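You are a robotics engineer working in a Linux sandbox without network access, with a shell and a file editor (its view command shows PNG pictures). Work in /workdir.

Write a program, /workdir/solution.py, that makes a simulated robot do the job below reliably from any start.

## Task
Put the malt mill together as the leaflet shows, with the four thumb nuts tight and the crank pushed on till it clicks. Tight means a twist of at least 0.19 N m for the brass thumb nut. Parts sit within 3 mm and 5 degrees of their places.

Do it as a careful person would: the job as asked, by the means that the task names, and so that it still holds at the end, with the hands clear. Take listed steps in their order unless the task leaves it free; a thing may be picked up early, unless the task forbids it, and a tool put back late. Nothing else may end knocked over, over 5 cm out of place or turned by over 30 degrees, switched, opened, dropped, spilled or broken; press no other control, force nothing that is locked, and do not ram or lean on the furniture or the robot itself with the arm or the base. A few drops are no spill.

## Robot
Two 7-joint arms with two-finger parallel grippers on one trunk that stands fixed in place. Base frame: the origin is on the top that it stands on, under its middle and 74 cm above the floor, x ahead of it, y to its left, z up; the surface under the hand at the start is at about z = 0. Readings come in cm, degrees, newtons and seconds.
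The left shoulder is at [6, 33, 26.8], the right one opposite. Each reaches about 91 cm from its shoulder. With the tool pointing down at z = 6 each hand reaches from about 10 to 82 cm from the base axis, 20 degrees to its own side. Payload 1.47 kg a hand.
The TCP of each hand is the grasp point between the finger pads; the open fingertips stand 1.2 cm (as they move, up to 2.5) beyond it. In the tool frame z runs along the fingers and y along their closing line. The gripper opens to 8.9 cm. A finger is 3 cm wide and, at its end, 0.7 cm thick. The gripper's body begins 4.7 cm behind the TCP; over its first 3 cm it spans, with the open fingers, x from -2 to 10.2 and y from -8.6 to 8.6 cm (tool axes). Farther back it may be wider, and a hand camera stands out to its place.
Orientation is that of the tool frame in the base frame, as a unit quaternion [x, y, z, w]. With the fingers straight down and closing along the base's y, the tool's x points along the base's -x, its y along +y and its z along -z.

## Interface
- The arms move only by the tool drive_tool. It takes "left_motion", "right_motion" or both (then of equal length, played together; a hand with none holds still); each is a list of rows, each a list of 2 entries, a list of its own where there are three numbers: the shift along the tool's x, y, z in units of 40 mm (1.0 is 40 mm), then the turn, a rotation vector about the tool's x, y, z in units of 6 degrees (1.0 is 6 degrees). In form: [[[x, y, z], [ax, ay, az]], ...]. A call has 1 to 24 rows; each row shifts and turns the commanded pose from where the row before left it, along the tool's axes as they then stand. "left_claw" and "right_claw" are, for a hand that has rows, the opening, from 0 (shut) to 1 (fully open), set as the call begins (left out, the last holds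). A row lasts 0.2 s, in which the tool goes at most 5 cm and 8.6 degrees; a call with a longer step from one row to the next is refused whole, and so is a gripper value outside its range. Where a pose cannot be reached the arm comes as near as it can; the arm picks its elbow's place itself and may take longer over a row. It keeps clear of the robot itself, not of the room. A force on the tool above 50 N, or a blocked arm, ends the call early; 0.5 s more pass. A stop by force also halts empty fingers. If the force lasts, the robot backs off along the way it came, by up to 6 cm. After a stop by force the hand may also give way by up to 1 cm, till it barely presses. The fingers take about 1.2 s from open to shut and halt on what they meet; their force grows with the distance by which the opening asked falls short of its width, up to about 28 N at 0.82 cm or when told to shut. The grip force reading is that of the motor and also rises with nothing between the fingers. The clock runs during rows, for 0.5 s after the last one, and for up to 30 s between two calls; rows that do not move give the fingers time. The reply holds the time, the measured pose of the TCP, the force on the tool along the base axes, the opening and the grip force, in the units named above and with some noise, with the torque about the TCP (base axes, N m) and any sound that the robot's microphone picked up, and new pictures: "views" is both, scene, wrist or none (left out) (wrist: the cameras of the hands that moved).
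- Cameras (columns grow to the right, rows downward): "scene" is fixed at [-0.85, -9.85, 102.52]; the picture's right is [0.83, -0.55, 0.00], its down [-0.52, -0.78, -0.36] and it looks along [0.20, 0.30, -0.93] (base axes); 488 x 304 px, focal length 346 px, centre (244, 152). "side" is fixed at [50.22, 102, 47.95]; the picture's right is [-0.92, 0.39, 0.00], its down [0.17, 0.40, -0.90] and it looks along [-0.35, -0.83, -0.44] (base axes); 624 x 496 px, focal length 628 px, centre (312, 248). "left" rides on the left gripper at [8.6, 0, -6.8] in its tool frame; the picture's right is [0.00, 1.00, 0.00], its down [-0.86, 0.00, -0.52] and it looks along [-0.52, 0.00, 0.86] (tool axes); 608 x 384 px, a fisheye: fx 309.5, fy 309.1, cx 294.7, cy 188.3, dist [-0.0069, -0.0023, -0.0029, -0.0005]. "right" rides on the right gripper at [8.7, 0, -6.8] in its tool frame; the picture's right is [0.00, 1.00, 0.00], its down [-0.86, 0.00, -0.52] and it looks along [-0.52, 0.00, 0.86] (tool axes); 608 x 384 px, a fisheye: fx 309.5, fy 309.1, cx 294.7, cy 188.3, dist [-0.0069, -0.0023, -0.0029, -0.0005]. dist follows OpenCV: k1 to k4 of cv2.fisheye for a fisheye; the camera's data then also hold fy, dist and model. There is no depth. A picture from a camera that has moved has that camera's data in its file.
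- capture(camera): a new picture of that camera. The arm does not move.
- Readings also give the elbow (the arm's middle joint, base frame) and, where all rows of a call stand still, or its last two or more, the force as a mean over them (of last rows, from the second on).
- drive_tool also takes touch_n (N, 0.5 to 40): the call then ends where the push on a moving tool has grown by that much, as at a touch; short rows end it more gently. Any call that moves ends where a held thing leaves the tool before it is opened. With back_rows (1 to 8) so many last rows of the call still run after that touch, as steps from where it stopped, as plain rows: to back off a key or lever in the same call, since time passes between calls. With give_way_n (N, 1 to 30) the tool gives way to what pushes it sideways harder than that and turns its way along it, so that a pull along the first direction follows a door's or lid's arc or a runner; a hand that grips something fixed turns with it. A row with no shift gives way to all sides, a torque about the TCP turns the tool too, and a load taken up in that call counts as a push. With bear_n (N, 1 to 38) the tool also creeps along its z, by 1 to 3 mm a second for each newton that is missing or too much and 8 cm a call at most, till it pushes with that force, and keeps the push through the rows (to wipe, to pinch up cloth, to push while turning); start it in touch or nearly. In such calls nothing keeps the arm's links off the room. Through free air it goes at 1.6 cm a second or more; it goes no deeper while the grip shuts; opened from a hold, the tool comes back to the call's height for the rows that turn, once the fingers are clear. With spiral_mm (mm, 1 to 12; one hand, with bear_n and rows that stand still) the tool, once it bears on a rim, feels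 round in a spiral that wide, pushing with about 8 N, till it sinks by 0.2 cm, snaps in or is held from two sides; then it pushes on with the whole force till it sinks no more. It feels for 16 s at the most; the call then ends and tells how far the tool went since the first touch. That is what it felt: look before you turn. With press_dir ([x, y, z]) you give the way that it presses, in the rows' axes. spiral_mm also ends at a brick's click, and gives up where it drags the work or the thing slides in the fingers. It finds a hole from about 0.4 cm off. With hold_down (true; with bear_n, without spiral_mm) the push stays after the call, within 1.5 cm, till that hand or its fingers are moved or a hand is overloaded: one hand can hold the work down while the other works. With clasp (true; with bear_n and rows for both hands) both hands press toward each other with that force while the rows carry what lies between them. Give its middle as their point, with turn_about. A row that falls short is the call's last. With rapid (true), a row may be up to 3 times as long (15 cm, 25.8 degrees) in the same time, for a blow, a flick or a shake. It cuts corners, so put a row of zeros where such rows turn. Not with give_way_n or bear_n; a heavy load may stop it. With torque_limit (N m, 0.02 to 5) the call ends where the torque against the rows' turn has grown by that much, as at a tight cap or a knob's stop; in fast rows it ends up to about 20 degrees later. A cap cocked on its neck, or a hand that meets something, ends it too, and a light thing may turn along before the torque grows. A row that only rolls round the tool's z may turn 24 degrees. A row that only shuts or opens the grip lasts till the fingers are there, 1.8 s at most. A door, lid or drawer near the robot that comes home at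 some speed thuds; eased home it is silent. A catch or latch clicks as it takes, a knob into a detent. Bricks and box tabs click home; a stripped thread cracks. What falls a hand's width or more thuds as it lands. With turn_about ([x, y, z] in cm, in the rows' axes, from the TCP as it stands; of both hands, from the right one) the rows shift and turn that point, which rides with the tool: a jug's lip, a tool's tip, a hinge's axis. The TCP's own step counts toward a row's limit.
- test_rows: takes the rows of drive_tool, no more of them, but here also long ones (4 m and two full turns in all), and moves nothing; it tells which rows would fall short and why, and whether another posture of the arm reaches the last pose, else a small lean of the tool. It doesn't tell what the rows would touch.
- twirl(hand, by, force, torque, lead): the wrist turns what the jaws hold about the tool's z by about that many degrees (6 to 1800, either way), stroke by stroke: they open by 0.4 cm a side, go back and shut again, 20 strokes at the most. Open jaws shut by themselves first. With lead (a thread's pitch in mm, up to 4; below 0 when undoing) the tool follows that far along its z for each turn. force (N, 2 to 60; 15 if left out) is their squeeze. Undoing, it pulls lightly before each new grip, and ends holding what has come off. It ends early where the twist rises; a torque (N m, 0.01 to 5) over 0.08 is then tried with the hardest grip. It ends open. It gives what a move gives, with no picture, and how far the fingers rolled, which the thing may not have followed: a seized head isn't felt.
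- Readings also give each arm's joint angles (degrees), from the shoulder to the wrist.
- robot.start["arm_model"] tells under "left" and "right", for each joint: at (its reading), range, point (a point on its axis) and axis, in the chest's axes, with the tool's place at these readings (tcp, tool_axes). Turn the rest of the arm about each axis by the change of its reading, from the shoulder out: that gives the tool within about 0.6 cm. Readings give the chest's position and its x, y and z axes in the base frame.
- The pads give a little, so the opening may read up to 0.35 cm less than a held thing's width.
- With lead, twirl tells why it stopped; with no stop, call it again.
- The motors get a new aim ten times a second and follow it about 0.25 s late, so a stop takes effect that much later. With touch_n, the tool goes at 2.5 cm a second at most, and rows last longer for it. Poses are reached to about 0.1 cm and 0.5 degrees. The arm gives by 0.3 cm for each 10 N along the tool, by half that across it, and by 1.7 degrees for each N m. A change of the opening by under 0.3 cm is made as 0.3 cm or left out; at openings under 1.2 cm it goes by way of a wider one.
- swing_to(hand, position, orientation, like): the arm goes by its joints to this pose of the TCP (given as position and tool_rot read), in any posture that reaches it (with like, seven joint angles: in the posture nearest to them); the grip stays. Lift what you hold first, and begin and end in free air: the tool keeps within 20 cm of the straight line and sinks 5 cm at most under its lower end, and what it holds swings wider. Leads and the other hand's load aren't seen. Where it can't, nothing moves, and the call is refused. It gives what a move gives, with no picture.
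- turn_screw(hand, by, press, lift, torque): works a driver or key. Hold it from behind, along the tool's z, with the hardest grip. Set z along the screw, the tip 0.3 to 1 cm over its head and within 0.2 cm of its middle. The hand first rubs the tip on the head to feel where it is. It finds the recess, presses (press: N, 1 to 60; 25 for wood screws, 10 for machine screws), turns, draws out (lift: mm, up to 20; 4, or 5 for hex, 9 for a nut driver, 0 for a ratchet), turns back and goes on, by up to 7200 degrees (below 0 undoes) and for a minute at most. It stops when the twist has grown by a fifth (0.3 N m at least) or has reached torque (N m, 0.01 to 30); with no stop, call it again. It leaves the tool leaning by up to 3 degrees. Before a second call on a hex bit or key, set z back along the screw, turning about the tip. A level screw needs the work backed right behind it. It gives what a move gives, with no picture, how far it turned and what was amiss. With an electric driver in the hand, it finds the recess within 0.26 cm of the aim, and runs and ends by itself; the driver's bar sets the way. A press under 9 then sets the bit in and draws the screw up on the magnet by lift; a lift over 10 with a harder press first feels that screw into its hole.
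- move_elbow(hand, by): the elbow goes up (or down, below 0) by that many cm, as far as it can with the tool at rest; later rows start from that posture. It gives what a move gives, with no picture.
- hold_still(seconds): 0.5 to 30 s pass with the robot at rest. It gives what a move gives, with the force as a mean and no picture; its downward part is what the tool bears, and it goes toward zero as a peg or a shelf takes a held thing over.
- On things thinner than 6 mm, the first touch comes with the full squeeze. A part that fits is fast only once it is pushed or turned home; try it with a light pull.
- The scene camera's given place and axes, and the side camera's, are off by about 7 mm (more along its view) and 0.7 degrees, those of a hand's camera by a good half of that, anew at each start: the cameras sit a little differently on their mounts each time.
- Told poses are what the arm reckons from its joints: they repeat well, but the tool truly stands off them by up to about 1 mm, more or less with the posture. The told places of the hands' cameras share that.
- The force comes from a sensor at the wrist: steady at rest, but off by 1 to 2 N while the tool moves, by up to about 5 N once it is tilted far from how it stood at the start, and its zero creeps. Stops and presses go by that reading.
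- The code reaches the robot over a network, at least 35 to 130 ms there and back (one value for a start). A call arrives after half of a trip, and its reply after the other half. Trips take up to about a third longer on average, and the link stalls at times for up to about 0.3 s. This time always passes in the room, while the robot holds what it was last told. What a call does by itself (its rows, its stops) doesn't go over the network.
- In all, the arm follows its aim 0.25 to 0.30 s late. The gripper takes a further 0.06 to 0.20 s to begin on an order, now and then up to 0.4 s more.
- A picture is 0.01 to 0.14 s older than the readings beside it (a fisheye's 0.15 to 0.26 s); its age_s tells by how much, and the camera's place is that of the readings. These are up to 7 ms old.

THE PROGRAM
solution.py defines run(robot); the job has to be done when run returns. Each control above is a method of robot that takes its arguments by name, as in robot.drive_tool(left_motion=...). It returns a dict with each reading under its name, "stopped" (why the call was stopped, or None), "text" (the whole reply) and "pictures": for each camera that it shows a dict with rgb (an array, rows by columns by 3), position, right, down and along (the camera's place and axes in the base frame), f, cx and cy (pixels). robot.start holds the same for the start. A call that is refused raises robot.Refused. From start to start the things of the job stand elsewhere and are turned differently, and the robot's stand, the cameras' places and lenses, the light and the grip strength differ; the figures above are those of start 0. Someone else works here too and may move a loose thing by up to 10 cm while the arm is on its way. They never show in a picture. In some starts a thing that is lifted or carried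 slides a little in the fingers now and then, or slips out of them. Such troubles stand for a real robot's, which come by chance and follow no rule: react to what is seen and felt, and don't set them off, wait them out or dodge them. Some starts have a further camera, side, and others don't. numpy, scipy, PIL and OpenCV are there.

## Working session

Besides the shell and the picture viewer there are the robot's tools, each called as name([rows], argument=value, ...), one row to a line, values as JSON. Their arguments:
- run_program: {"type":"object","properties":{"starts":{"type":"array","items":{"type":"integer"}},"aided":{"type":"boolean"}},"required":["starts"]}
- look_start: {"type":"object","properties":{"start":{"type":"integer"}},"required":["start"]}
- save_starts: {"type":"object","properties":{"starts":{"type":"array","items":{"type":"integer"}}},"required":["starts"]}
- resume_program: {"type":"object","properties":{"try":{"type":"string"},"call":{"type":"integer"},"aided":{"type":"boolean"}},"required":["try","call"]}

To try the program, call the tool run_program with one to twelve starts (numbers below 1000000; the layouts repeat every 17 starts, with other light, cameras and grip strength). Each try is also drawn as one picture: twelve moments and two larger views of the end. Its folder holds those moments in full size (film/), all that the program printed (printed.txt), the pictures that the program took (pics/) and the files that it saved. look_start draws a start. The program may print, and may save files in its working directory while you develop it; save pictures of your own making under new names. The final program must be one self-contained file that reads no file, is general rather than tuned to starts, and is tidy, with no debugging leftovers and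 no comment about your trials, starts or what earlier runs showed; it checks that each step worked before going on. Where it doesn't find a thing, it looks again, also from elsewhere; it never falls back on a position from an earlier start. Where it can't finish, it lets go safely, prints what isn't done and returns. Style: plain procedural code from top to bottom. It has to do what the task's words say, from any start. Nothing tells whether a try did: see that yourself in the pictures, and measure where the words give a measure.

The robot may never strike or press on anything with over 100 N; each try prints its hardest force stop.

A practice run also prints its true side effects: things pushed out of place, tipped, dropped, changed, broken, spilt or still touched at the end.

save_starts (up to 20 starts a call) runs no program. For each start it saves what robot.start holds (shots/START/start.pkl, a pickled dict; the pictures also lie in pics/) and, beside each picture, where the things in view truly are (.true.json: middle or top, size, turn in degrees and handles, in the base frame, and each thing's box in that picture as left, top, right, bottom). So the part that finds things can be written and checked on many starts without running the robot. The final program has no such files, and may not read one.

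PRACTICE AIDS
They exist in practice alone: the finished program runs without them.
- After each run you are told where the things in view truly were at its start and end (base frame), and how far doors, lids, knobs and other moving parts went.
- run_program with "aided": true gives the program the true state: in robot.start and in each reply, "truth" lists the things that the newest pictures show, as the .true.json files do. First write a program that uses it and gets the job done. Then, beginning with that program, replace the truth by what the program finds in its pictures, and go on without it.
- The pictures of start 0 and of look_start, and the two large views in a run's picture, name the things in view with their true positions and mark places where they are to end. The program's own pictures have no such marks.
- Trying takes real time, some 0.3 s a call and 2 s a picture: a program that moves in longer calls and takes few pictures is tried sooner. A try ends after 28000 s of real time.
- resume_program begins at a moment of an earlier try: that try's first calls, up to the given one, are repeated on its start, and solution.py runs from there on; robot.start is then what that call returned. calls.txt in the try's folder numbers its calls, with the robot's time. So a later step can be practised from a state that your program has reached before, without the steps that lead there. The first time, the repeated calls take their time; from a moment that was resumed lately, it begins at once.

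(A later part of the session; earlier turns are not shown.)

```bash
cd /workdir && cat src/g_handle.py
```

```text
# ---------------------------------------------------------------- taking and carrying

WIDTH = {'frame': 1.6, 'block': 1.6, 'bar': 1.6, 'idler': 3.0, 'drive': 3.0, 'nut': 2.6, 'hopper': 0.3, 'crank': 2.4}
WIDTH.update({kind: way_up[3] for kind, way_up in FALLEN.items()})
OPENING, HOVER = 1.1, 7.0
FAIR_MATCH = 0.4
HANDY_SPOT = (30, -10)
CRANKS, RIMMED = ('crank', 'overturned crank'), ('tipped nut', 'nut on its rim')
HALF_TURNS = [turn(2, 0), turn(2, 180)]
ALL_TURNS = [turn(2, yaw) for yaw in range(0, 360, 30)]


def grip(kind, point, yaw, pitch=0):
    """The tool pose, in a part's frame, that has the middle of the fingertips at this point."""
    return shift(*point) @ turn(2, yaw) @ DOWN @ turn(1, pitch) @ shift(z=-fingertip(WIDTH[kind]))


def lookalikes(kind):
    """The turns after which a lying part looks the same, each with a penalty."""
    if kind in ROLLERS:
        return [(S @ turn(0, lean), abs(lean) / 2) for S in HALF_TURNS[:1 + (kind == 'idler')] for lean in (0, -14, 14)]
    if kind in RIMMED:
        return [(FALLEN[kind][1] @ turn(2, lean) @ inv(FALLEN[kind][1]), abs(lean) / 3) for lean in (0, -18, 18)]
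    turns = ALL_TURNS if kind in ('nut', 'overturned nut') else HALF_TURNS if kind in ('block', 'bar', 'hopper') else HALF_TURNS[:1]
    return [(S, 0) for S in turns]


def fingertip_height(kind, T):
    """The height of the lowest corner of the fingertips at a tool pose."""
    return carry(T, [(x, 0, fingertip(WIDTH[kind])) for x in both(1.5)])[:, 2].min()


def slanted_grips(kind):
    """The grips on a fallen part at every slant, moved along the fingertips' edge until they clear the mat."""
    name, tilt, spot, width, _ = FALLEN[kind]
    spots = np.unique([carry(tilt @ S, spot).round(3) for S in HALF_TURNS], axis=0)
    grips = []
    for point, yaw, pitch in itertools.product(spots[spots[:, 2] > spots[:, 2].max() - 1], (0, 180), range(-75, 76, 15)):
        hold = grip(kind, point, yaw, pitch) @ shift(z=0.25)
        aside = max(0.3 - SHAPES[kind]['rest'] - fingertip_height(kind, hold), 0) / (hold[2, 0] + 1e-9)
        hold = hold @ shift(x=aside)
        if abs(aside) < 1.3 and distance_to(SHAPES[kind]['solids'], carry(hold, gripper_balls(width + OPENING)[:, :3])).min() > 0.45:
            grips.append((hold, abs(pitch) / 8))
    return grips


def grips_of(kind, exact):
    """The (grip, penalty) choices for a part. Unless it has to sit exactly, it may be taken steeply aslant or off the middle."""
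    slants = [(pitch, 0.45 + 1.4 * abs(np.sin(np.radians(pitch)))) for pitch in (0, -15, 15, -30, 30, -45, 45)]
    rest, handle = SHAPES[kind]['rest'], CRANK_THROW if kind == 'crank' else -CRANK_THROW
    if kind == 'nut' and exact:
        return [(grip(kind, (0, 0, 0.45), 0), 0)]
    if kind in ('nut', 'overturned nut', *RIMMED) and not exact:
        middle = shift(SHAPES[kind]['balls'][0, 0], 0, -rest)
        return [(middle @ turn(2, yaw) @ grip(kind, (x, 0, min(z, 1.0)), 0, pitch), abs(pitch) / 4 + abs(wrap(yaw, 180)) / 15 + 8 * abs(x))
                for pitch, z in slants[:5] for yaw in (range(0, 360, 30) if kind in RIMMED else [0]) for x in (0, -1, 1)]
    if kind in ('block', 'bar'):
        return [(grip(kind, (0, y, z), 90, pitch), abs(pitch) / 3 + 3 * abs(y))
                for pitch, z in slants[:7 if kind == 'block' else 5] for y in (0, -2.5, 2.5, -4.5, 4.5)[:3 if exact else 5]]
    if kind in CRANKS + ROLLERS and not exact:
        points = [(6, handle)] if kind in CRANKS else [(x, 0) for x in (0, -2.5, 2.5)]
        return [(grip(kind, (x, y, z + 0.15 - rest), yaw, pitch), abs(pitch) / 3 + 3 * abs(x - points[0][0]))
                for pitch, z in slants for x, y in points for yaw in (0, 180)]
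    if kind in CRANKS:
        return [(grip(kind, (6.5, handle, -0.55), yaw, pitch), 0) for yaw, pitch in ((180, -15), (0, 25))]
    if kind in FALLEN:
        return slanted_grips(kind)
    points, yaws = {'frame': ([(PLATE_X * side, 0, PLATE_TOP - 3.6) for side in SIDES], (90, 270)),
                    'idler': ([(0, 0, -0.9)], [0]), 'drive': ([(0, 0, -0.7)], (0, 180)),
                    'hopper': ([(0, 6.3, 8.55)], (0, 180))}[kind]
    return [(grip(kind, point, yaw), 0) for point in points for yaw in yaws]


def plan_move(job, part, grips, ways, limit=60, direct=False):
    """The best hand, grip and way to take a part and bring it to a place, or None. Grips that were tried before cost more.

    A way lists the part's poses from free air to its place. The arm swings to its beginning, or glides there if direct."""
    kind, solids = part['kind'], obstacles(job, [part])
    fingers, best, arrivals = gripper_balls(WIDTH[kind] + OPENING), {'cost': limit}, {}
    choices = [(penalty + extra, hold, part['pose'] @ S) for hold, penalty in grips for S, extra in lookalikes(kind)]
    for penalty, hold, lying in sorted(choices, key=lambda choice: choice[0]):
        approach = [lying @ hold @ shift(z=-back) for back in np.linspace(HOVER, 0, 5)]
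        room = tool_room(solids, approach, fingers)
        open_ways = ways(lying, hold) if room > 0.2 and penalty < best['cost'] else []
        for hand in HANDS if open_ways else ():
            tries = sum(hand == used and (np.array(apart(T, approach[-1])) < (1.5, 10)).all() for used, T in part['tried grips'])
            burden, parked = penalty + 10 * max(1 - room, 0) + 8 * tries, PARK[OTHER[hand]]
            posture, cost = best_posture(job, hand, [approach[0], approach[-1]], fingers, parked)
            for way in open_ways if burden + cost < best['cost'] else ():
                poses = [T @ hold for T in way]
                if direct:
                    posture, cost = best_posture(job, hand, [approach[0], approach[-1]] + poses, fingers, parked)
                    goal, effort = None, 0 if tool_room(solids, poses, fingers) > 0.2 else np.inf
                else:
                    key = (hand, np.round(poses[-1], 2).tobytes())
                    if key not in arrivals:
                        free = tool_room(solids, poses[:1], fingers) > 0.5 and tool_room(solids, poses, fingers) > 0.05
                        arrivals[key] = best_posture(job, hand, poses, fingers, parked) if free else (None, np.inf)
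                    goal, effort = arrivals[key]
                if burden + cost + effort < best['cost']:
                    best = {'cost': burden + cost + effort, 'hand': hand, 'grip': hold, 'lying': lying, 'from': posture, 'way': way, 'to': goal}
    return best if 'hand' in best else None


def level(part, T):
    """The pose in which a part rests on the mat below T."""
    return shift(*T[:2, 3], SHAPES[part['kind']]['rest']) @ turn(2, yaw_of(T))


def is_gripped(job, hand, part):
    width = WIDTH[part['kind']]
    return abs(gap_of(job, hand) - width) < (1.2 if part['kind'] in RIMMED else min(0.45, 0.6 * width))


def check_grip(job, part):
    if not is_gripped(job, part['hand'], part):
        raise Stuck(f"the {part['kind']} has slipped out of the fingers")


def lose(part):
    """Note that a part has to be looked for."""
    part.update(kind=part['name'], hand=None, lost=True)


def take(job, part, plan):
    """Bring the open fingers round a part, guided by two pictures, and grip it."""
    hand, kind, views = plan['hand'], part['kind'], []
    part['tried grips'].append((hand, plan['lying'] @ plan['grip']))
    park(job, OTHER[hand])
    set_gap(job, hand, WIDTH[kind] + OPENING)
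    travel(job, hand, plan['from'])
    part['pose'] = plan['lying']
    for back in (2.5, 0):
        views.append(look(job, hand))
        refine(job, views, [(part, DROPPED if kind in FALLEN else LYING)])
        if match(job, views[-1], part)[0] < FAIR_MATCH:
            lose(part)
            raise Stuck(f'the {kind} is not where it was')
        T = part['pose'] @ plan['grip']
        if (back and not can_reach(job, hand, T)) or not glide(job, hand, T @ shift(z=-back), step=0.5, touch_n=6):
            raise Stuck(f'the fingers cannot get round the {kind}')
    set_gap(job, hand, 0)
    if not is_gripped(job, hand, part):
        lose(part)
        raise Stuck(f'the {kind} is not between the fingers')
    part.update({'hand': hand, 'in hand': inv(plan['grip']), 'taken from': plan['from']})


def bring(job, part, T, **options):
    """Glide a held part to a pose; tells whether it got there."""
    arrived = glide(job, part['hand'], T @ inv(part['in hand']), **options)
    check_grip(job, part)
    return arrived


def held_pose(job, part):
    return tool(job, part['hand']) @ part['in hand']


def lift_and_carry(job, part, posture):
    bring(job, part, tool(job, part['hand']) @ shift(z=-HOVER) @ part['in hand'])
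    travel(job, part['hand'], posture)


def let_go(job, part):
    """Open the fingers and draw them back."""
    hand = part['hand']
    part.update(pose=held_pose(job, part), hand=None)
    set_gap(job, hand, WIDTH[part['kind']] + OPENING)
    glide(job, hand, tool(job, hand) @ shift(z=-HOVER))


def set_down(job, part, T):
    """Lower a held part to where it is to lie, and let go."""
    bring(job, part, T, step=0.4, touch_n=15)
    let_go(job, part)
    part['pose'] = T


# ---------------------------------------------------------------- making room

def footprint(kind):
    """Points on the outline of a part, seen from above."""
    edges = SHAPES[kind]['edges']
    corners = np.concatenate([edges[:, :2] + edges[:, 6:] * d for d in ((1, 0), (0, 1))])
    corners = corners[ConvexHull(corners).vertices]
    return np.concatenate([np.linspace(a, b, int(norm(b - a)) + 2) for a, b in zip(corners, np.roll(corners, 1, 0))]) @ np.eye(2, 3)


def is_tall(kind):
    return bool(SHAPES[kind]['edges'][:, 2].max() + SHAPES[kind]['rest'] > 5)


def spacing(kind, poses, other_kind, other_pose):
    """The gap, seen from above, between a part at each of the poses and another part."""
    sides = ConvexHull(footprint(other_kind)[:, :2]).equations
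    relative = inv(other_pose) @ poses
    points = np.concatenate([footprint(kind) * share for share in (1, 0.7, 0.4, 0.1)])
    seen = np.einsum('nij,pj->npi', relative[:, :2, :3], points) + relative[:, None, :2, 3]
    return (seen @ sides[:, :2].T + sides[:, 2]).max(-1).min(-1)


def places(xs, ys, yaws, z=0.0):
    return np.array([shift(x, y, z) @ turn(2, yaw) for x in xs for y in ys for yaw in yaws])


def lying_parts(job, but):
    return [part for part in job['parts'] if part is not but and not (part.get('hand') or part.get('on') or part.get('lost'))]


def free_places(job, part, kind, ease, shun=None):
    """New places on the mat, near ones and then handy ones, for a part that lies as this kind. ease scales the room left round it."""
    here = part['pose']
    poses = places(np.arange(16, 47, 1.5), np.arange(-34, job['mat end'] - 3, 1.5), yaw_of(here) + np.arange(0, 360, 45), SHAPES[kind]['rest'])
    centres, yaws = poses[:, :2, 3], np.degrees(np.arctan2(poses[:, 1, 0], poses[:, 0, 0]))

    def change_from(T):
        return norm(centres - T[:2, 3]) + abs(wrap(yaws - yaw_of(T))) / 15 * (kind != 'nut')

    good = (norm(centres - SHOULDER['left'][:2]) > 23) & (norm(centres - SHOULDER['right'][:2]) > 27)
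    good &= np.any([(norm(centres - shoulder[:2]) < 64) & (norm(here[:3, 3] - shoulder) < 82) for shoulder in SHOULDER.values()], 0)
    good &= (poses[:, 1, :3] @ footprint(kind).T).max(1) + centres[:, 1] < job['mat end'] + (2 if kind == 'hopper' else -3)
    others = [(other['kind'], other['pose'], other is shun) for other in lying_parts(job, part)] + [('frame', job['work place'], False)]
    others += [('hopper', job['work place'] @ shift(15, -SEAT_Y), False)] * is_tall(kind)
    for other_kind, T, shunned in others:
        need = 6 if is_tall(kind) or is_tall(other_kind) else 3.5
        good[good] = spacing(kind, poses[good], other_kind, T) > need * (ease + 0.6 * shunned)
    for T in part['tried places'] + [here] * (kind == part['kind']):
        good &= change_from(T) > 5
    chosen = []
    for cost in [change_from(here) + norm(centres - here[:2, 3])] * 8 + [norm(centres - HANDY_SPOT)] * 6:
        if good.any():
            chosen.append(poses[good][cost[good].argmin()])
            good &= change_from(chosen[-1]) > 5
    return chosen


def low_way(job, part, lying, goal):
    """The lowest level way on which a part can be carried to a place, turning on its second half."""
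    solids, balls = obstacles(job, [part]), SHAPES[part['kind']]['balls']
    change = untwist(goal @ inv(part['pose']))[5]
    for rise in (1.2, 3, 5):
        way = [pose(lying[:3, 3] + (goal - part['pose'])[:3, 3] * min(2 * share, 1) + (0, 0, rise), rot(2, change * max(1.5 * share - 0.5, 0)) @ lying[:3, :3])
               for share in np.linspace(0, 1, 13)]
        if tool_room(solids, way, balls) > 0.6:
            return [way + [shift(z=-rise) @ way[-1]]]
    return []


def plan_relocation(job, part, goals, limit=60):
    """A plan to set a part down at one of the goals, carried low if it can be."""
    grips = grips_of(part['kind'], exact=False)
    for goal in goals:
        plan = plan_move(job, part, grips, lambda lying, _: low_way(job, part, lying, goal), limit, direct=True)
        if not plan and part['kind'] != 'frame':
            plan = plan_move(job, part, grips, lambda lying, _: [[shift(z=z) @ goal @ inv(part['pose']) @ lying for z in (6, 0)]], limit)
        if plan:
            return plan
    return None


def plan_turning(job, part):
    """A plan to lay a fallen part down one step nearer to upright, or None."""
    kind = part['kind']
    name, tilt, _, _, following = FALLEN[kind]
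    turns = [(FALLEN[following][1] if following in FALLEN else np.eye(4)) @ S @ inv(tilt) for S in HALF_TURNS[:1 + (name != 'nut')]]
    goals = [T @ change for T in free_places(job, part, following, 1.5) or free_places(job, part, following, 1) for change in turns]

    def ways(_, hold):
        falls = [max(0.2 - fingertip_height(kind, goal @ hold), 0) for goal in goals]
        return [[shift(z=fall + z) @ goal for z in (5, 0)] for goal, fall in zip(goals, falls) if fall < 1.3 and (goal @ hold)[2, 2] < -0.2]

    return plan_move(job, part, grips_of(kind, exact=True), ways, 90)


def relocate(job, part, plan):
    """Carry out a plan that ends on the mat, and see how the part lies there."""
    turned = abs(plan['way'][-1][2, 2] - plan['lying'][2, 2]) > 0.2
    take(job, part, plan)
    if plan['to'] is not None:
        lift_and_carry(job, part, plan['to'])
    for T in plan['way'][:-1]:
        if not bring(job, part, T):
            raise Stuck(f"the {part['kind']} was stopped on its way")
    set_down(job, part, plan['way'][-1])
    if not turned:
        view = look(job, plan['hand'])
        refine(job, [view], [(part, LYING)], blurs=(6, 4, 3, 1.8, 1.1))
    if turned or match(job, view, part)[0] < FAIR_MATCH:
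        lose(part)
        seek(job)


def can_take(job, part, exact, limit=45):
    return bool(plan_move(job, part, grips_of(part['kind'], exact), lambda lying, _: [[lying]], limit, direct=True))


def hemmed_in(job, T):
    """The loose parts that the mill would stand on, or that could not be taken beside it, if it were built at T."""
    mill = np.concatenate([SHAPES['frame']['solids'], [box(both(7.3), both(6.2), (PLATE_TOP, STUD_TOP)), box((-9, SHAFT_END), both(2.1), both(0.5, AXIS_Z))]])
    later = dict(job, room=np.concatenate([job['room'], moved(T, mill)]), parts=[part for part in job['parts'] if part['kind'] in FIXTURES])
    gaps = [(part, spacing('frame', T[None], part['kind'], part['pose'])[0]) for part in lying_parts(job, job['frame'])
            if part['kind'] not in FIXTURES + ROLLERS]
    return [part for part, gap in gaps if gap < 1.2 or (gap < 9 and not can_take(later, part, exact=part['kind'] in CRANKS))]


def choose_work_place(job):
    """Where the mill is easy to build: in reach of both arms, with room for the tools and the fewest parts in the way."""
    frame, column = job['frame'], SHOULDER['left'][:2]
    poses = np.concatenate([places(np.arange(24, 36), np.arange(8, 27), range(-90, -41, 6)), [frame['pose']]])
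    yaws = np.degrees(np.arctan2(poses[:, 1, 0], poses[:, 0, 0]))
    off = np.c_[poses[:, :2, 3] - (29, 15), wrap(yaws + 60) / 5]
    cost = norm(off) + 5 * np.maximum(abs(off) - (6, 12, 7), 0).sum(1)
    cost[-1] -= 10
    for x, y, room in [(x, y, 20.5) for x in both(PLATE_X) for y in both(STUD_Y)] + [(0, -23, 16)]:
        cost += 12 * np.maximum(room - norm((poses @ (x, y, 0, 1))[:, :2] - column), 0)
    for part in lying_parts(job, frame):
        gap = spacing('frame', poses, part['kind'], part['pose'])
        if part['kind'] == 'leaflet':
            cost += 20 * np.maximum(8 - distance_to(solids_of(part), (poses @ (22, 6, 16, 1))[:, :3])[:, 0], 0)
        cost += 30 * np.maximum(2.5 - gap, 0) if part['kind'] in FIXTURES + ROLLERS else 6 * (gap < 1.2) + np.clip(4.5 - gap, 0, 3)
    stuck = [part for part in lying_parts(job, frame) if part['kind'] not in FIXTURES and not can_take(job, part, exact=False)]
    rated = []
    while len(rated) < 30 and cost.min() < min(rated, default=[np.inf])[0]:
        k = cost.argmin()
        rated.append((cost[k] + sum(8 + 50 * any(part is other for other in stuck) for part in hemmed_in(job, poses[k])), k))
        cost[norm(off - off[k]) < 1.6] = np.inf
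    return poses[min(rated)[1]]


def clear_away(job, part, suits=lambda T: True, shun=None, depth=2):
    """Move a part to a free place, if possible one that suits. If it cannot be taken, move one of its neighbours instead."""
    for ease, choosy in ((1, True), (0.4, True), (1, False)) if can_take(job, part, exact=False, limit=60) else ():
        plan = plan_relocation(job, part, (T for T in free_places(job, part, part['kind'], ease, shun) if not choosy or suits(T)))
        if plan:
            part['tried places'].append(part['pose'])
            return relocate(job, part, plan)
    movable = [other for other in lying_parts(job, part) if other['kind'] not in FIXTURES + ROLLERS + ('frame',) and other is not shun]
    gaps = [spacing(part['kind'], part['pose'][None], other['kind'], other['pose'])[0] - 4 * is_tall(other['kind']) for other in movable]
    if not depth or min(gaps, default=9) > 3:
        lose(part)
        raise Stuck(f"the {part['kind']} cannot be taken where it lies")
    clear_away(job, movable[np.argmin(gaps)], shun=part, depth=depth - 1)


def plan_fitting(job, name, ways):
    """A part of this name and a plan to bring it along one of the ways; first it is set upright or freed if need be."""
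    def is_ready(part):
        return part['kind'] in (name, *CRANKS)

    def plan_from(part, T):
        here, part['pose'] = part['pose'], T
        plan = plan_move(job, part, grips_of(part['kind'], exact=True), lambda *_: ways, 80) if is_ready(part) else plan_turning(job, part)
        part['pose'] = here
        return plan

    for _ in range(6):
        loose = [part for part in lying_parts(job, None) if part['name'] == name]
        if not loose:
            raise Stuck(f'no {name} is in sight')
        plans = [(part, plan_from(part, part['pose'])) for part in list(filter(is_ready, loose)) or loose]
        part, plan = min(plans, key=lambda choice: choice[1]['cost'] if choice[1] else np.inf)
        if not plan:
            clear_away(job, part, lambda T: plan_from(part, T))
        elif is_ready(part):
            return part, plan
        else:
            relocate(job, part, plan)
    raise Stuck(f'no {name} can be brought to the mill')


def set_up_frame(job):
    """Stand the frame on the work place, with its label towards the robot."""
    frame = job['frame']
    goal = job['work place'] = choose_work_place(job)
    for _ in range(8):
        in_the_way = hemmed_in(job, goal)
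        if in_the_way:
            clear_away(job, in_the_way[0])
        elif (np.array(apart(frame['pose'], goal)) < (1, 4)).all():
            return
        else:
            plan = plan_relocation(job, frame, [goal], 99)
            if not plan:
                raise Stuck('the frame cannot be moved')
            relocate(job, frame, plan)
    raise Stuck('the work place cannot be cleared')
```

```bash
cd /workdir && cat src/h_build.py; cat dev/dbg.py; cat dev/mk.sh dev/tr.sh dev/dr.sh
```

```text
# ---------------------------------------------------------------- building the mill

UPWARD, OUTWARD = np.array([0, 0, 1.0]), np.array([1.0, 0, 0])
SLIPS = combinations(np.arange(-1.5, 1.51, 0.15), [0], np.arange(-0.6, 1.1, 0.2), [0], np.arange(-21, 22, 3), [0])
TIGHTENING_TORQUE, STROKE, NUT_OPEN = 0.25, 258, 3.6
HOLDS = [(x, 6.4 * side, 90 * side + aside) for x in (-3, 0, 3) for side in SIDES for aside in (-25, 25)] + [(-7.7, y, 180) for y in (-5, 5)]
HUB_GIVE, HUB_STEP = np.array([0.06, 0, 0, 0, 1.5, 1.5]), np.array([0.3, 0, 0, 0, 1, 1])

# For each kind: the way back from its seat, how far back it is lined up, how far back it may be let go, and the touch force.
FITTING = {'block': (UPWARD, 6.6, 0, 8), 'idler': (UPWARD, 5, 0, 8), 'drive': (UPWARD, 5, 0, 8), 'bar': (UPWARD, 4.4, 1.4, 8),
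           'nut': (UPWARD, 2.3, 0.1, 4), 'hopper': (UPWARD, 2.4, 0, 4), 'crank': (OUTWARD, 2.8, 0.2, 4)}


def sight_frame(job, view):
    """Correct the frame's pose by a picture."""
    frame = job['frame']
    before = frame['pose'] = level(frame, frame['pose'])
    refine(job, [view], [(frame, LYING)], blurs=(5, 3, 1.8, 1.1, 0.8))
    if match(job, view, frame)[0] < FAIR_MATCH:
        frame.update(pose=before, lost=True)
        raise Stuck('the frame is not where it was')


def line_up(job, part, place):
    """Bring a held part to a pose in the mill's frame, by pictures that show both."""
    wobble = 3 if part['name'] in ('hopper', 'crank') else 0.4
    for _ in range(5):
        view = look(job, part['hand'])
        if search(job, view, part, (0.3, 0.04, 0.1, wobble, 3, 0.4), SLIPS) < FAIR_MATCH:
            raise Stuck(f"the {part['kind']} is not clearly seen between the fingers")
        sight_frame(job, view)
        goal = job['frame']['pose'] @ place
        distance, angle = apart(held_pose(job, part), goal)
        if not bring(job, part, goal, step=0.5, touch_n=6):
            raise Stuck(f"the {part['kind']} cannot be lined up")
        part['unloaded'] = job['now']
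        if distance < 0.2 and angle < 1.5:
            return


def insert(job, kind, seats):
    """Take a part and slide it to one of the seats, which are alike; gives the part, still held, and the seat."""
    frame, (back, start, end, force) = job['frame'], FITTING[kind]
    ways = [[frame['pose'] @ shift(*back * distance) @ seat for distance in (start + 3, end)] for seat in seats]
    part, plan = plan_fitting(job, kind, ways)
    seat = next(seat for seat, way in zip(seats, ways) if way is plan['way'])
    take(job, part, plan)
    lift_and_carry(job, part, plan['to'])
    hand = plan['hand']

    def slide_home():
        glide(job, hand, frame['pose'] @ shift(*back * (end - 0.3)) @ seat @ inv(part['in hand']), step=0.4, touch_n=force)
        return back @ (inv(frame['pose']) @ held_pose(job, part) - seat)[:3, 3] < end + 0.4 or not is_gripped(job, hand, part)

    def feel_round():
        ahead = -back @ (inv(tool(job, hand)) @ frame['pose'])[:3, :3].T
        drive(job, hand, [np.zeros(6)], bear_n=force + 1, spiral_mm=4, press_dir=ahead.tolist())
        return back @ (inv(frame['pose']) @ held_pose(job, part) - seat)[:3, 3] < end + 0.4 or slide_home()

    for _ in range(3):
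        line_up(job, part, shift(*back * start) @ seat)
        if slide_home() or feel_round():
            return part, seat
        bring(job, part, frame['pose'] @ shift(*back * (start + 1)) @ seat)
    raise Stuck(f'the {kind} does not go onto its seat')


def mount_part(job, kind, seats):
    """Put a part on the mill and see that it stays there."""
    part, seat = insert(job, kind, seats)
    hand = part['hand']
    let_go(job, part)
    for again in (False, True):
        part['pose'] = job['frame']['pose'] @ seat
        views = pictures_of(job, hand, [(part['pose'][:3, 3], range(0, 360, 45))], (24, 30)) if again else [look(job, hand)]
        refine(job, views, [(part, (0.1, 0.1, 0.2, 1, 1, 1))])
        if views and match(job, views[0], part)[0] > 0.3:
            part.update({'on': job['frame'], 'seat': seat, 'fitted by': hand})
            return
    lose(part)
    raise Stuck(f'the {kind} is not seen on its seat')


def mounted(job, kind, spot):
    return next(part for part in job['parts'] if part['kind'] == kind and part.get('on') and norm(part['seat'][:2, 3] - spot) < 0.1)


def press_bar(job, spot):
    """Press a bar down beside its pin with the shut fingers, until it is felt to lie on its block."""
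    bar = mounted(job, 'bar', spot)
    hand = bar['fitted by']
    park(job, OTHER[hand])
    set_gap(job, hand, 0)
    for y in (2.4, -2.4, 2.4):
        touches = [pose_of(bar) @ shift(0, y, 1.6 + fingertip(0)) @ turn(2, yaw) @ DOWN for yaw in (90, 270)]
        go_to_any(job, hand, [(shift(z=5) @ T, 0) for T in touches])
        T = min(touches, key=lambda T: apart(tool(job, hand), T)[1])
        glide(job, hand, shift(z=-0.4) @ T, step=0.4, touch_n=6)
        height = tool(job, hand)[2, 3] - T[2, 3]
        glide(job, hand, shift(z=5) @ T)
        if abs(height) < 0.25:
            return
    raise Stuck('a bar does not lie on its block')


def roll(job, hand, angle, gap, sink, **options):
    """Set the fingers, move a little along the tool's z and roll about it."""
    count = int(abs(angle) / 23.5) + 1
    rows = [np.zeros(6), np.eye(6)[2] * sink] + [np.eye(6)[5] * angle / count] * count
    return drive(job, hand, rows, **{hand + '_claw': gap / FULL_GAP}, **options)


def wind_back(job, hand, sink=0.0):
    """With open fingers, roll the wrist back so far that it has room for a whole stroke."""
    roll(job, hand, -140 - joints(job, hand)[6] * JOINT_SIGN[hand][6], NUT_OPEN, sink)


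def tighten(job, spot):
    """Spin a nut down its stud, then twist it tight."""
    nut = mounted(job, 'nut', spot)
    hand, height = nut['fitted by'], BAR_TOP + 0.85 + fingertip(WIDTH['nut'])

    def round_nut(rise):
        return shift(*carry(job['frame']['pose'], (*spot, height + rise))) @ turn(2, yaw_of(tool(job, hand)) + 180) @ DOWN

    park(job, OTHER[hand])
    go_to_any(job, hand, [(round_nut(5) @ S, 0) for S in ALL_TURNS])
    wind_back(job, hand)
    sight_frame(job, look(job, hand))
    if not glide(job, hand, round_nut(0), step=0.5, touch_n=6):
        raise Stuck('the fingers cannot get round a nut')
    for _ in range(14):
        stopped = roll(job, hand, STROKE, 0, 0.13, torque_limit=0.07)['stopped']
        if not is_gripped(job, hand, nut):
            raise Stuck('a nut is not between the fingers')
        wind_back(job, hand, -0.13)
        glide(job, hand, round_nut(0))
        if stopped:
            if 'torque asked for' in (call(job, 'twirl', hand=hand, by=240, lead=1, torque=TIGHTENING_TORQUE)['stopped'] or ''):
                glide(job, hand, round_nut(HOVER))
                nut['seat'] = shift(*spot, BAR_TOP)
                return
            wind_back(job, hand)
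            glide(job, hand, round_nut(0))
    raise Stuck('a nut has not come tight')


def hold_mill(job, hand):
    """Press the shut fingers on the frame's base so that the mill stands fast."""
    set_gap(job, hand, 0)
    balls, solids, choices = tool_balls(job, hand), obstacles(job), []
    for (x, y, outward), lean, roll in itertools.product(HOLDS, (25, 35, 50), range(0, 360, 90)):
        T = job['frame']['pose'] @ shift(x, y, BASE_TOP + 1.8) @ turn(2, outward) @ turn(1, lean) @ DOWN @ turn(2, roll) @ shift(z=-fingertip(0))
        way = [T @ shift(z=-HOVER), T, shift(z=-0.5) @ T]
        if tool_room(solids, way, balls) > 0.2:
            choices.append((*best_posture(job, hand, way, balls), T))
    posture, _, T = min(choices, key=lambda choice: choice[1], default=[None] * 3)
    if posture is None:
        raise Stuck(f'the {hand} arm cannot hold the mill')
    travel(job, hand, posture)
    glide(job, hand, T, step=0.5, touch_n=6)
    drive(job, hand, [np.zeros(6)] * 12, bear_n=18, press_dir=(-T[2, :3]).tolist(), hold_down=True)


def load_on_hub(job, crank):
    """The force and moment that the crank meets at its hub, in the mill's axes, and the hub's pose in these axes."""
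    hand = crank['hand']
    hub = pose(carry(held_pose(job, crank), (0.9, 0, 0)), job['frame']['pose'][:3, :3])
    force, torque = [np.subtract(job['now'][hand + key], crank['unloaded'][hand + key]) for key in ('_contact_force', '_ft_torque')]
    moment = torque + np.cross(tool(job, hand)[:3, 3] - hub[:3, 3], force) / 100
    return np.r_[force @ hub[:3, :3], moment @ hub[:3, :3]], hub


def bear_on_hub(job, crank, pushes):
    """Step towards each push along the shaft, giving way to what would cock the hub; stops at a click and tells of it."""
    for push in pushes:
        check_grip(job, crank)
        load, hub = load_on_hub(job, crank)
        step = np.clip((load - np.eye(6)[0] * push) * HUB_GIVE, -HUB_STEP, HUB_STEP)
        seen = inv(tool(job, crank['hand'])) @ hub
        if 'snap' in drive(job, crank['hand'], [untwist(seen @ twist(step) @ inv(seen))])['text']:
            return True
    return False


def mount_crank(job):
    """Push the crank onto the drive shaft until it clicks, and try it with a light pull."""
    crank, seat = insert(job, 'crank', [shift(9.4, -SEAT_Y, AXIS_Z)])
    helper = OTHER[crank['hand']]
    try:
        hold_mill(job, helper)
    except Stuck as mishap:
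        print('Mishap:', mishap)
    clicked = bear_on_hub(job, crank, np.linspace(8, 29, 24))
    bear_on_hub(job, crank, [-4] * 12)
    glide(job, helper, tool(job, helper) @ shift(z=-HOVER))
    if not clicked or load_on_hub(job, crank)[0][0] > -2:
        bring(job, crank, shift(*4 * job['frame']['pose'][:3, 0]) @ held_pose(job, crank), step=0.4)
        raise Stuck('the crank has not clicked home')
    let_go(job, crank)
    crank.update(on=job['frame'], seat=seat @ turn(0, -90 if crank['kind'] == 'crank' else 90))


# ---------------------------------------------------------------- the whole job

def free_hands(job):
    """Lay back whatever a hand still holds, and bring the hands into free air."""
    for hand in HANDS:
        part = held_by(job, hand)
        if part:
            set_gap(job, hand, 0)
            if not is_gripped(job, hand, part):
                part['pose'] = level(part, held_pose(job, part))
                lose(part)
            elif part is job['frame']:
                set_down(job, part, level(part, held_pose(job, part)))
            else:
                travel(job, hand, part['taken from'])
                set_down(job, part, part['pose'])
        if tool(job, hand)[2, 3] < 16 or tool_room(obstacles(job), [tool(job, hand)], tool_balls(job, hand)) < 2:
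            set_gap(job, hand, gap_of(job, hand) + OPENING)
            glide(job, hand, tool(job, hand) @ shift(z=-HOVER))


def persist(job, step, *arguments):
    """Do a step, putting things right after each mishap; tells whether it was done."""
    for attempt in range(6):
        try:
            if attempt:
                free_hands(job)
            if attempt and step is not survey:
                seek(job)
            step(job, *arguments)
            return True
        except (Stuck, job['robot'].Refused) as mishap:
            print('Mishap:', mishap)
    return False


def plan_of_work():
    """The leaflet's steps in their order: what each achieves, its function and its arguments."""
    studs = [(x * PLATE_X, y * STUD_Y) for x, y in ((-1, -1), (1, 1), (1, -1), (-1, 1))]
    steps = [('parts found', survey), ('frame set up', set_up_frame)]
    steps += [('bearing block', mount_part, 'block', [shift(x, 0, PLATE_TOP) @ S for S in HALF_TURNS]) for x in both(PLATE_X)]
    steps += [('idler roller', mount_part, 'idler', [shift(0, SEAT_Y, AXIS_Z) @ S for S in HALF_TURNS]),
              ('drive roller', mount_part, 'drive', [shift(0, -SEAT_Y, AXIS_Z) @ turn(0, 52)])]
    for x in both(PLATE_X):
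        steps += [('bearing bar', mount_part, 'bar', [shift(x, 0, BLOCK_TOP) @ S for S in HALF_TURNS]),
                  ('bar pressed down', press_bar, (x, 0))]
    steps += [('thumb nut', mount_part, 'nut', [shift(*stud, THREAD_TOP) @ S for S in ALL_TURNS]) for stud in studs]
    steps += [('nut tightened', tighten, stud) for stud in studs]
    return steps + [('hopper', mount_part, 'hopper', [shift(z=BAR_TOP) @ S for S in HALF_TURNS]), ('crank', mount_crank)]


def withdraw(job):
    free_hands(job)
    for hand in HANDS:
        park(job, hand)


def run(robot):
    kinds = ['frame', 'leaflet', 'hopper', 'drive', 'idler', 'cradle', 'crank'] + ['block', 'bar'] * 2 + ['nut'] * 4
    parts = [{'name': kind, 'kind': kind, 'pose': shift(28, 15), 'lost': True, 'tried grips': [], 'tried places': []} for kind in kinds]
    job = {'robot': robot, 'now': robot.start, 'room': np.concatenate([ROOM, UNSEEN]), 'parts': parts, 'frame': parts[0]}
    steps = plan_of_work()
    while steps and persist(job, *steps[0][1:]):
        steps.pop(0)
    try:
        withdraw(job)
    except (Stuck, robot.Refused) as mishap:
        print('Mishap:', mishap)
    print('Not done: ' + ', '.join(step[0] for step in steps) if steps else 'The mill is put together.')


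import pickle, time, sys, traceback, copy
np.set_printoptions(precision=2, suppress=True, linewidth=200)
LOG=[]; JOB={}; TRACE=[]
def tr(*a):
    n=JOB['job']['now'].get('t',0) if JOB else 0
    TRACE.append('%4d %5.0f '%(len(LOG),n)+' '.join(('%.2f'%x if isinstance(x,(float,np.floating)) else str(x)) for x in a))
    if len(TRACE)%20==0: open('trace.txt','w').write('\n'.join(TRACE)+'\n')
def who(k=2): return sys._getframe(k).f_code.co_name
_call=call
def call(job, control, **a):
    t0=time.time(); JOB['job']=job
    try: r=_call(job, control, **a)
    except job['robot'].Refused as e:
        tr('REFUSED',control,str(e)[:80],'from',np.round(joints(job,a.get('hand','left'))),'to',np.round(a.get('like',0)),np.round(a.get('position',0))); raise
    LOG.append(dict(control=control,args=a,reply=r,now=job['now'],real=time.time()-t0,job=copy.deepcopy({k:v for k,v in job.items() if k not in ('robot','now')})))
    h=a.get('hand') or ('left' if 'left_motion' in a else 'right')
    if r.get('stopped'): tr('  STOP',r['stopped'][:110],'F',r[h+'_contact_force'],'T',r[h+'_ft_torque'])
    for l in r['text'].split('\n'):
        if l.strip() and not l.startswith(('left_','right_','t:','chest','taken','left joints','right joints','stopped')) and control not in('capture','test_rows'): tr('  text:',l[:300])
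    if control=='test_rows' and 'fall short' in r['text']: tr('  test:',r['text'][:200])
    return r
def wrapped(name,after):
    f=globals()[name]
    def g(*a,**k):
        t0=time.process_time(); c=who(); r=f(*a,**k); after(c,time.process_time()-t0,r,*a,**k); return r
    globals()[name]=g
wrapped('match',lambda c,t,r,job,view,part,**k: c in('search','belief','<listcomp>','label_side') or tr('  match',c,part['kind'],r[0],r[1],*(['off',untwist(inv(job['frame']['pose'])@part['pose'])] if c=='mount_part' else [part['pose'][:3,3],'%.1f'%yaw_of(part['pose'])])))
wrapped('search',lambda c,t,r,job,view,part,*a: tr('  search',part['kind'],r,untwist(part['in hand']@JOB['grip']) if part.get('hand') else part['pose'][:3,3]))
wrapped('belief',lambda c,t,r,job,views,part: c=='survey' and tr('  belief',part['kind'],r))
wrapped('label_side',lambda c,t,r,*a: tr('  label',r))
wrapped('find',lambda c,t,r,job,views,kind,*a: tr('  find',c,kind,*[('LOST' if p.get('lost') else p['pose'][:2,3]) for p in job['parts'] if p['kind']==kind and not p.get('on')]))
wrapped('choose_work_place',lambda c,t,r,job: tr('  work place',r[:2,3],'%.0f'%yaw_of(r),'%.1fs'%t))
def _plan(c,t,r,job,part,*a,**k):
    if c!='can_take': tr('  plan',c,part['kind'],part['pose'][:2,3],r and (r['hand'],round(r['cost']),'pitch %.0f'%np.degrees(np.arccos(-r['grip'][2,2].clip(-1,1))),r['way'][-1][:2,3].round(1)),'%.1fs'%t)
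wrapped('plan_move',_plan)
def _took(c,t,r,job,part,plan): JOB['grip']=plan['grip']; tr('  took',part['kind'],plan['hand'],gap_of(job,plan['hand']),job['now'][plan['hand']+'_grip_force'])
wrapped('take',_took)
def _ins(c,t,r,job,*a):
    p,seat=r; h=p['hand']; tr('  inserted',untwist(inv(seat)@inv(job['frame']['pose'])@held_pose(job,p)),'F',job['frame']['pose'][:3,:3].T@force_on(job,h),'T',job['now'][h+'_ft_torque'])
wrapped('insert',_ins)
wrapped('roll',lambda c,t,r,job,hand,angle,*a,**k: angle>0 and tr('  roll',angle,'F',r[hand+'_contact_force'],'T',r[hand+'_ft_torque'],'q7',joints(job,hand)[6],'z',tool(job,hand)[2,3],'gap',gap_of(job,hand)))
wrapped('find_path',lambda c,t,r,job,hand,goal,m: (t>1 or m<3) and tr('  path',hand,m,r and len(r),'%.1fs'%t))
wrapped('identify',lambda c,t,r,job,views,part,area: tr('  identify',len(views),part['kind'],r,part['pose'][:3,3],'%.0f'%yaw_of(part['pose']),'%.1fs'%t))
wrapped('glide',lambda c,t,r,job,hand,goal,**k: c=='press_bar' and k and tr('  pressed z',tool(job,hand)[2,3]-goal[2,3]-0.4))
wrapped('load_on_hub',lambda c,t,r,job,crank: tr('  load',r[0],carry(inv(job['frame']['pose']),r[1][:3,3]),gap_of(job,crank['hand'])))
wrapped('hold_mill',lambda c,t,r,job,hand: tr('  hold',hand,force_on(job,hand),carry(inv(job['frame']['pose']),tool(job,hand)[:3,3]),'%.1fs'%t))
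_persist=persist
def persist(job,step,*a):
    JOB['job']=job; tr('STEP',step.__name__,a[0] if a else ''); JOB.setdefault('steps',[]).append(len(LOG))
    r=_persist(job,step,*a)
    if step is survey: tr('  mount',*[untwist(inv(MOUNT)@job['mount'][h]) for h in HANDS],'mat end',job.get('mat end'))
    return r
_print=print
def print(*a): tr('PRINT',*a); _print('#%d'%len(LOG),*a)
_run=run
def run(robot):
    try: _run(robot)
    except Exception: _print(traceback.format_exc()[-1500:]); tr(traceback.format_exc())
    finally:
        open('trace.txt','w').write('\n'.join(TRACE)+'\n'); pickle.dump(LOG,open('log.pkl','wb'))
#!/bin/bash
# mk.sh extra.py... -> solution.py = src/*.py + extras
cd /workdir; cat src/*.py "$@" > solution.py; python3 -c "import ast;ast.parse(open('solution.py').read())"
#!/bin/bash
# tr.sh run from to [grep -v pattern]
awk -v a=$2 -v b=$3 '$1>=a && $1<=b' /workdir/runs/$1/trace.txt | sed 's/stopped in row \([0-9]*\) (\([a-z]*\) hand): the force on the tool changed by as much as was asked.*F /touch r\1 F /; s/  */ /g' | grep -v "${4:-xxxx}" | cut -c1-210
#!/bin/bash
dev/tr.sh $1 $2 $3 "xxxx" | awk '/DROP|PRINT|took/ || (/identify/ && $4==2) || (/STOP/ && !/touch r/)' | sed 's/PRINT Mishap://; s/identify 2/id/; s/overturned/ov./; s/on its //; s/; the commanded pose.*//' | awk '{k=$0; sub(/^ *[0-9]+ [0-9]+ /,"",k)} k!=p {print} {p=k}' | grep -v "forced drop" | cut -c1-100
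```

```bash
cd /workdir && cat dev/c2.py; cat dev/lib.py; cat dev/ed.py; dev/tr.sh 023_start179 478 495
```

```text
exec(open('/workdir/dev/lib.py').read())
run,a,b=sys.argv[1],int(sys.argv[2]),int(sys.argv[3])
np.set_printoptions(precision=1)
for k in range(a,b+1):
    e=light(run)[k-1]; ar=e['args']; h=ar.get('hand') or ('left' if 'left_motion' in ar else 'right'); n=e['now']
    print(k,e['control'][:5],h[0],n['t'],np.array(n[h+'_position']),'q',np.round(n[h+'_joint angles']).astype(int),'F',n[h+'_contact_force'],'g',n[h+'_finger_gap'],len(ar.get(h+'_motion',[])),*[f'{k}={v}' for k,v in ar.items() if 'motion' not in k and k not in('like','position','orientation','hand')],(e['reply']['stopped'] or '')[:60])
import glob,pickle,sys,time,json
for f in sorted(glob.glob('/workdir/src/*.py')): exec(compile(open(f).read(),f,'exec'))
np.set_printoptions(precision=3,suppress=True,linewidth=170)
def views_of(run):
    V=[]
    for k,e in enumerate(pickle.load(open(run+'/log.pkl','rb'))):
        for h,p in e['reply']['pictures'].items():
            if h in HANDS:
                n=e['now']; v=new_view(p,h,pose(n[h+'_position'],Rotation.from_quat(n[h+'_tool_rot']).as_matrix()),n[h+'_finger_gap']); v['n']=k+1; v['log']=e; V.append(v)
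    return V
def truth_parts(things):
    out=[]
    for t in things:
        T=shift(*t['centre'][:2])@turn(2,t['yaw']); n=t['name']
        if 'frame' in n: out.append(dict(kind='frame',pose=T))
        elif 'bearing block' in n: out.append(dict(kind='block',pose=T))
        elif 'bearing bar' in n: out.append(dict(kind='bar',pose=T))
        elif 'thumb nut' in n: out.append(dict(kind='nut',pose=T))
        elif 'hopper' in n: out.append(dict(kind='hopper',pose=T))
        elif 'cradle' in n: out.append(dict(kind='cradle',pose=T))
        elif 'idler' in n: out.append(dict(kind='idler',pose=T@turn(2,90)@shift(z=2.2)))
        elif 'drive roller' in n: out.append(dict(kind='drive',pose=T@turn(2,90)@shift(-1.2,0,2.2)))
        elif 'crank' in n: out.append(dict(kind='crank',pose=T@shift(-3.7,4.6,1.2)@turn(2,-90)))
        elif 'leaflet' in n: out.append(dict(kind='leaflet',pose=T@turn(2,90)@shift(-9.65)))
    return out
def truth_of(s): return truth_parts(pickle.load(open('/workdir/dev/truth.pkl','rb'))[s%17])
def survey_run(s): return glob.glob(f'/workdir/runs/0[01][09]_start{s}')[0]
def overlay(job,view,parts=None,s=2,crop=None,gamma=0.7):
    im=cv2.resize(view['picture']['rgb'][...,::-1],None,fx=s,fy=s,interpolation=cv2.INTER_CUBIC); im=(255*(im/255.)**gamma).astype(np.uint8)
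    S=screens(job,view); al=[]
    for part in parts or [p for p in job['parts'] if not p.get('on') and p.get('hand') in (None,view['hand'])]:
        _,px,n=outline(job,view,part,S)
        if len(px)<2: continue
        o,c=edges_near(view,px,n,3); q=(c*np.exp(-0.5*o**2)).max(1); al.append(px)
        for p,g in zip(px,q): cv2.circle(im,tuple(np.round(((p+0.5)*s-0.5)*16).astype(int)),14,(0,255,0) if g>0.4 else (0,0,255),-1,cv2.LINE_AA,4)
    if crop and al:
        al=np.concatenate(al); a=((al.min(0)-crop)*s).clip(0).astype(int); b=((al.max(0)+crop)*s).astype(int); im=im[a[1]:b[1],a[0]:b[0]]
    return im[::-1,::-1].copy()
def sheet(ims,n,name='/workdir/v/a.png'):
    h=max(i.shape[0] for i in ims); w=max(i.shape[1] for i in ims); R=(len(ims)+n-1)//n
    M=np.zeros((R*h,n*w,3),np.uint8)
    for k,i in enumerate(ims): M[k//n*h:k//n*h+i.shape[0],k%n*w:k%n*w+i.shape[1]]=i
    cv2.imwrite(name,M)

def topview(job,title='',k=4.6):
    im=np.full((int(80*k),int(112*k),3),235,np.uint8); P=lambda p: np.round(np.c_[(74-p[:,1])*k,(70-p[:,0])*k]).astype(np.int32)
    col=dict(frame=(0,120,200),nut=(0,170,220),block=(0,90,160),bar=(0,0,0),crank=(0,0,220),hopper=(120,120,120),cradle=(100,160,200),leaflet=(200,100,0),idler=(150,80,80),drive=(200,0,150))
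    for c,r in (((6,33),6.5),((6,-33),6.5),((0,0),4.8)): cv2.circle(im,tuple(map(int,P(np.array([c]))[0])),int(r*k),(90,90,90),-1)
    if 'mat end' in job: cv2.polylines(im,[P(np.array([[-10,job['mat end']],[70,job['mat end']]]))],False,(0,150,0),1)
    for p in job['parts']:
        T=held_pose(job,p) if p.get('hand') else pose_of(p)
        for q in P(carry(T,SHAPES[p['kind']]['edges'][:,:3])): cv2.circle(im,tuple(map(int,q)),1,col[p['kind']],-1)
        if p['kind']=='frame': cv2.polylines(im,[P(carry(T,[(0,0,0),(20,0,0)]))],False,(0,0,255),1)
    for h in HANDS:
        if 'now' in job: cv2.polylines(im,[P(forward(h,joints(job,h))[0])],False,(0,160,0),2)
    cv2.putText(im,title,(5,18),0,0.6,(0,0,0),2); cv2.rectangle(im,(0,0),im.shape[1::-1],(0,0,0),1); return im

_LIGHT={}
def light(run):
    if run not in _LIGHT: _LIGHT[run]=pickle.load(open(f'/workdir/runs/{run}/light.pkl','rb'))
    return _LIGHT[run]
def view_at(run,n):
    e=light(run)[n-1]; h,p=next(iter(pickle.load(open(f'/workdir/runs/{run}/views/{n}.pkl','rb')).items())); r=e['now']
    v=new_view(p,h,pose(r[h+'_position'],Rotation.from_quat(r[h+'_tool_rot']).as_matrix()),r[h+'_finger_gap']); v['n']=n; return v
def shots(run,a,b): return [k+1 for k,e in enumerate(light(run)) if e.get('has') and a<=k+1<=b]
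def job_at(run,n):
    import copy
    e=light(run)[n-1]; j=copy.deepcopy(e['job']); j['now']=e['now']; return j
def sub(path, old, new, count=1):
    s=open(path).read(); assert old in s, (path, old); open(path,'w').write(s.replace(old,new,count))
def cut(path, a, b, new):
    s=open(path).read(); i=s.index(a); j=s.index(b,i) if b else len(s); open(path,'w').write(s[:i]+new+s[j:])
A,B,C,D,S,F,G,H=['/workdir/src/'+n+'.py' for n in 'a_geometry b_parts c_arm d_motion e_sight f_find g_handle h_build'.split()]
 478 1029 identify 1 drive 0 [21.91 -3.82 1.5 ] -89 0.7s
 483 1040 identify 1 drive 0 [21.91 -3.82 1.5 ] -89 0.6s
 485 1045 path right 1.80 4 0.6s
 489 1055 STOP stopped (right hand): the arm was blocked (upper arm on something outside); the commanded pose is now the meas F [0.6, -0.7, 0.0] T [0.06, 0.08, -0.04]
 489 1055 text: the right upper arm leant on something, up to 128 N
 489 1055 text: hardest press of base, trunk or arm so far: 127 N
 489 1055 text: stops so far: 1
 490 1058 text: hardest press of base, trunk or arm so far: 127 N
 490 1058 text: stops so far: 1
 491 1062 text: hardest press of base, trunk or arm so far: 127 N
 491 1062 text: stops so far: 1
 492 1063 text: hardest press of base, trunk or arm so far: 127 N
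 492 1063 text: stops so far: 1
 492 1063 identify 1 drive 0 [21.91 -3.82 1.5 ] -89 0.5s
 493 1067 text: hardest press of base, trunk or arm so far: 127 N
 493 1067 text: stops so far: 1
 494 1070 text: hardest press of base, trunk or arm so far: 127 N
 494 1070 text: stops so far: 1
 495 1071 text: hardest press of base, trunk or arm so far: 127 N
 495 1071 text: stops so far: 1
 495 1071 identify 1 drive 0.29 [ 44.61 -37.81 1.44] -41 0.3s
```

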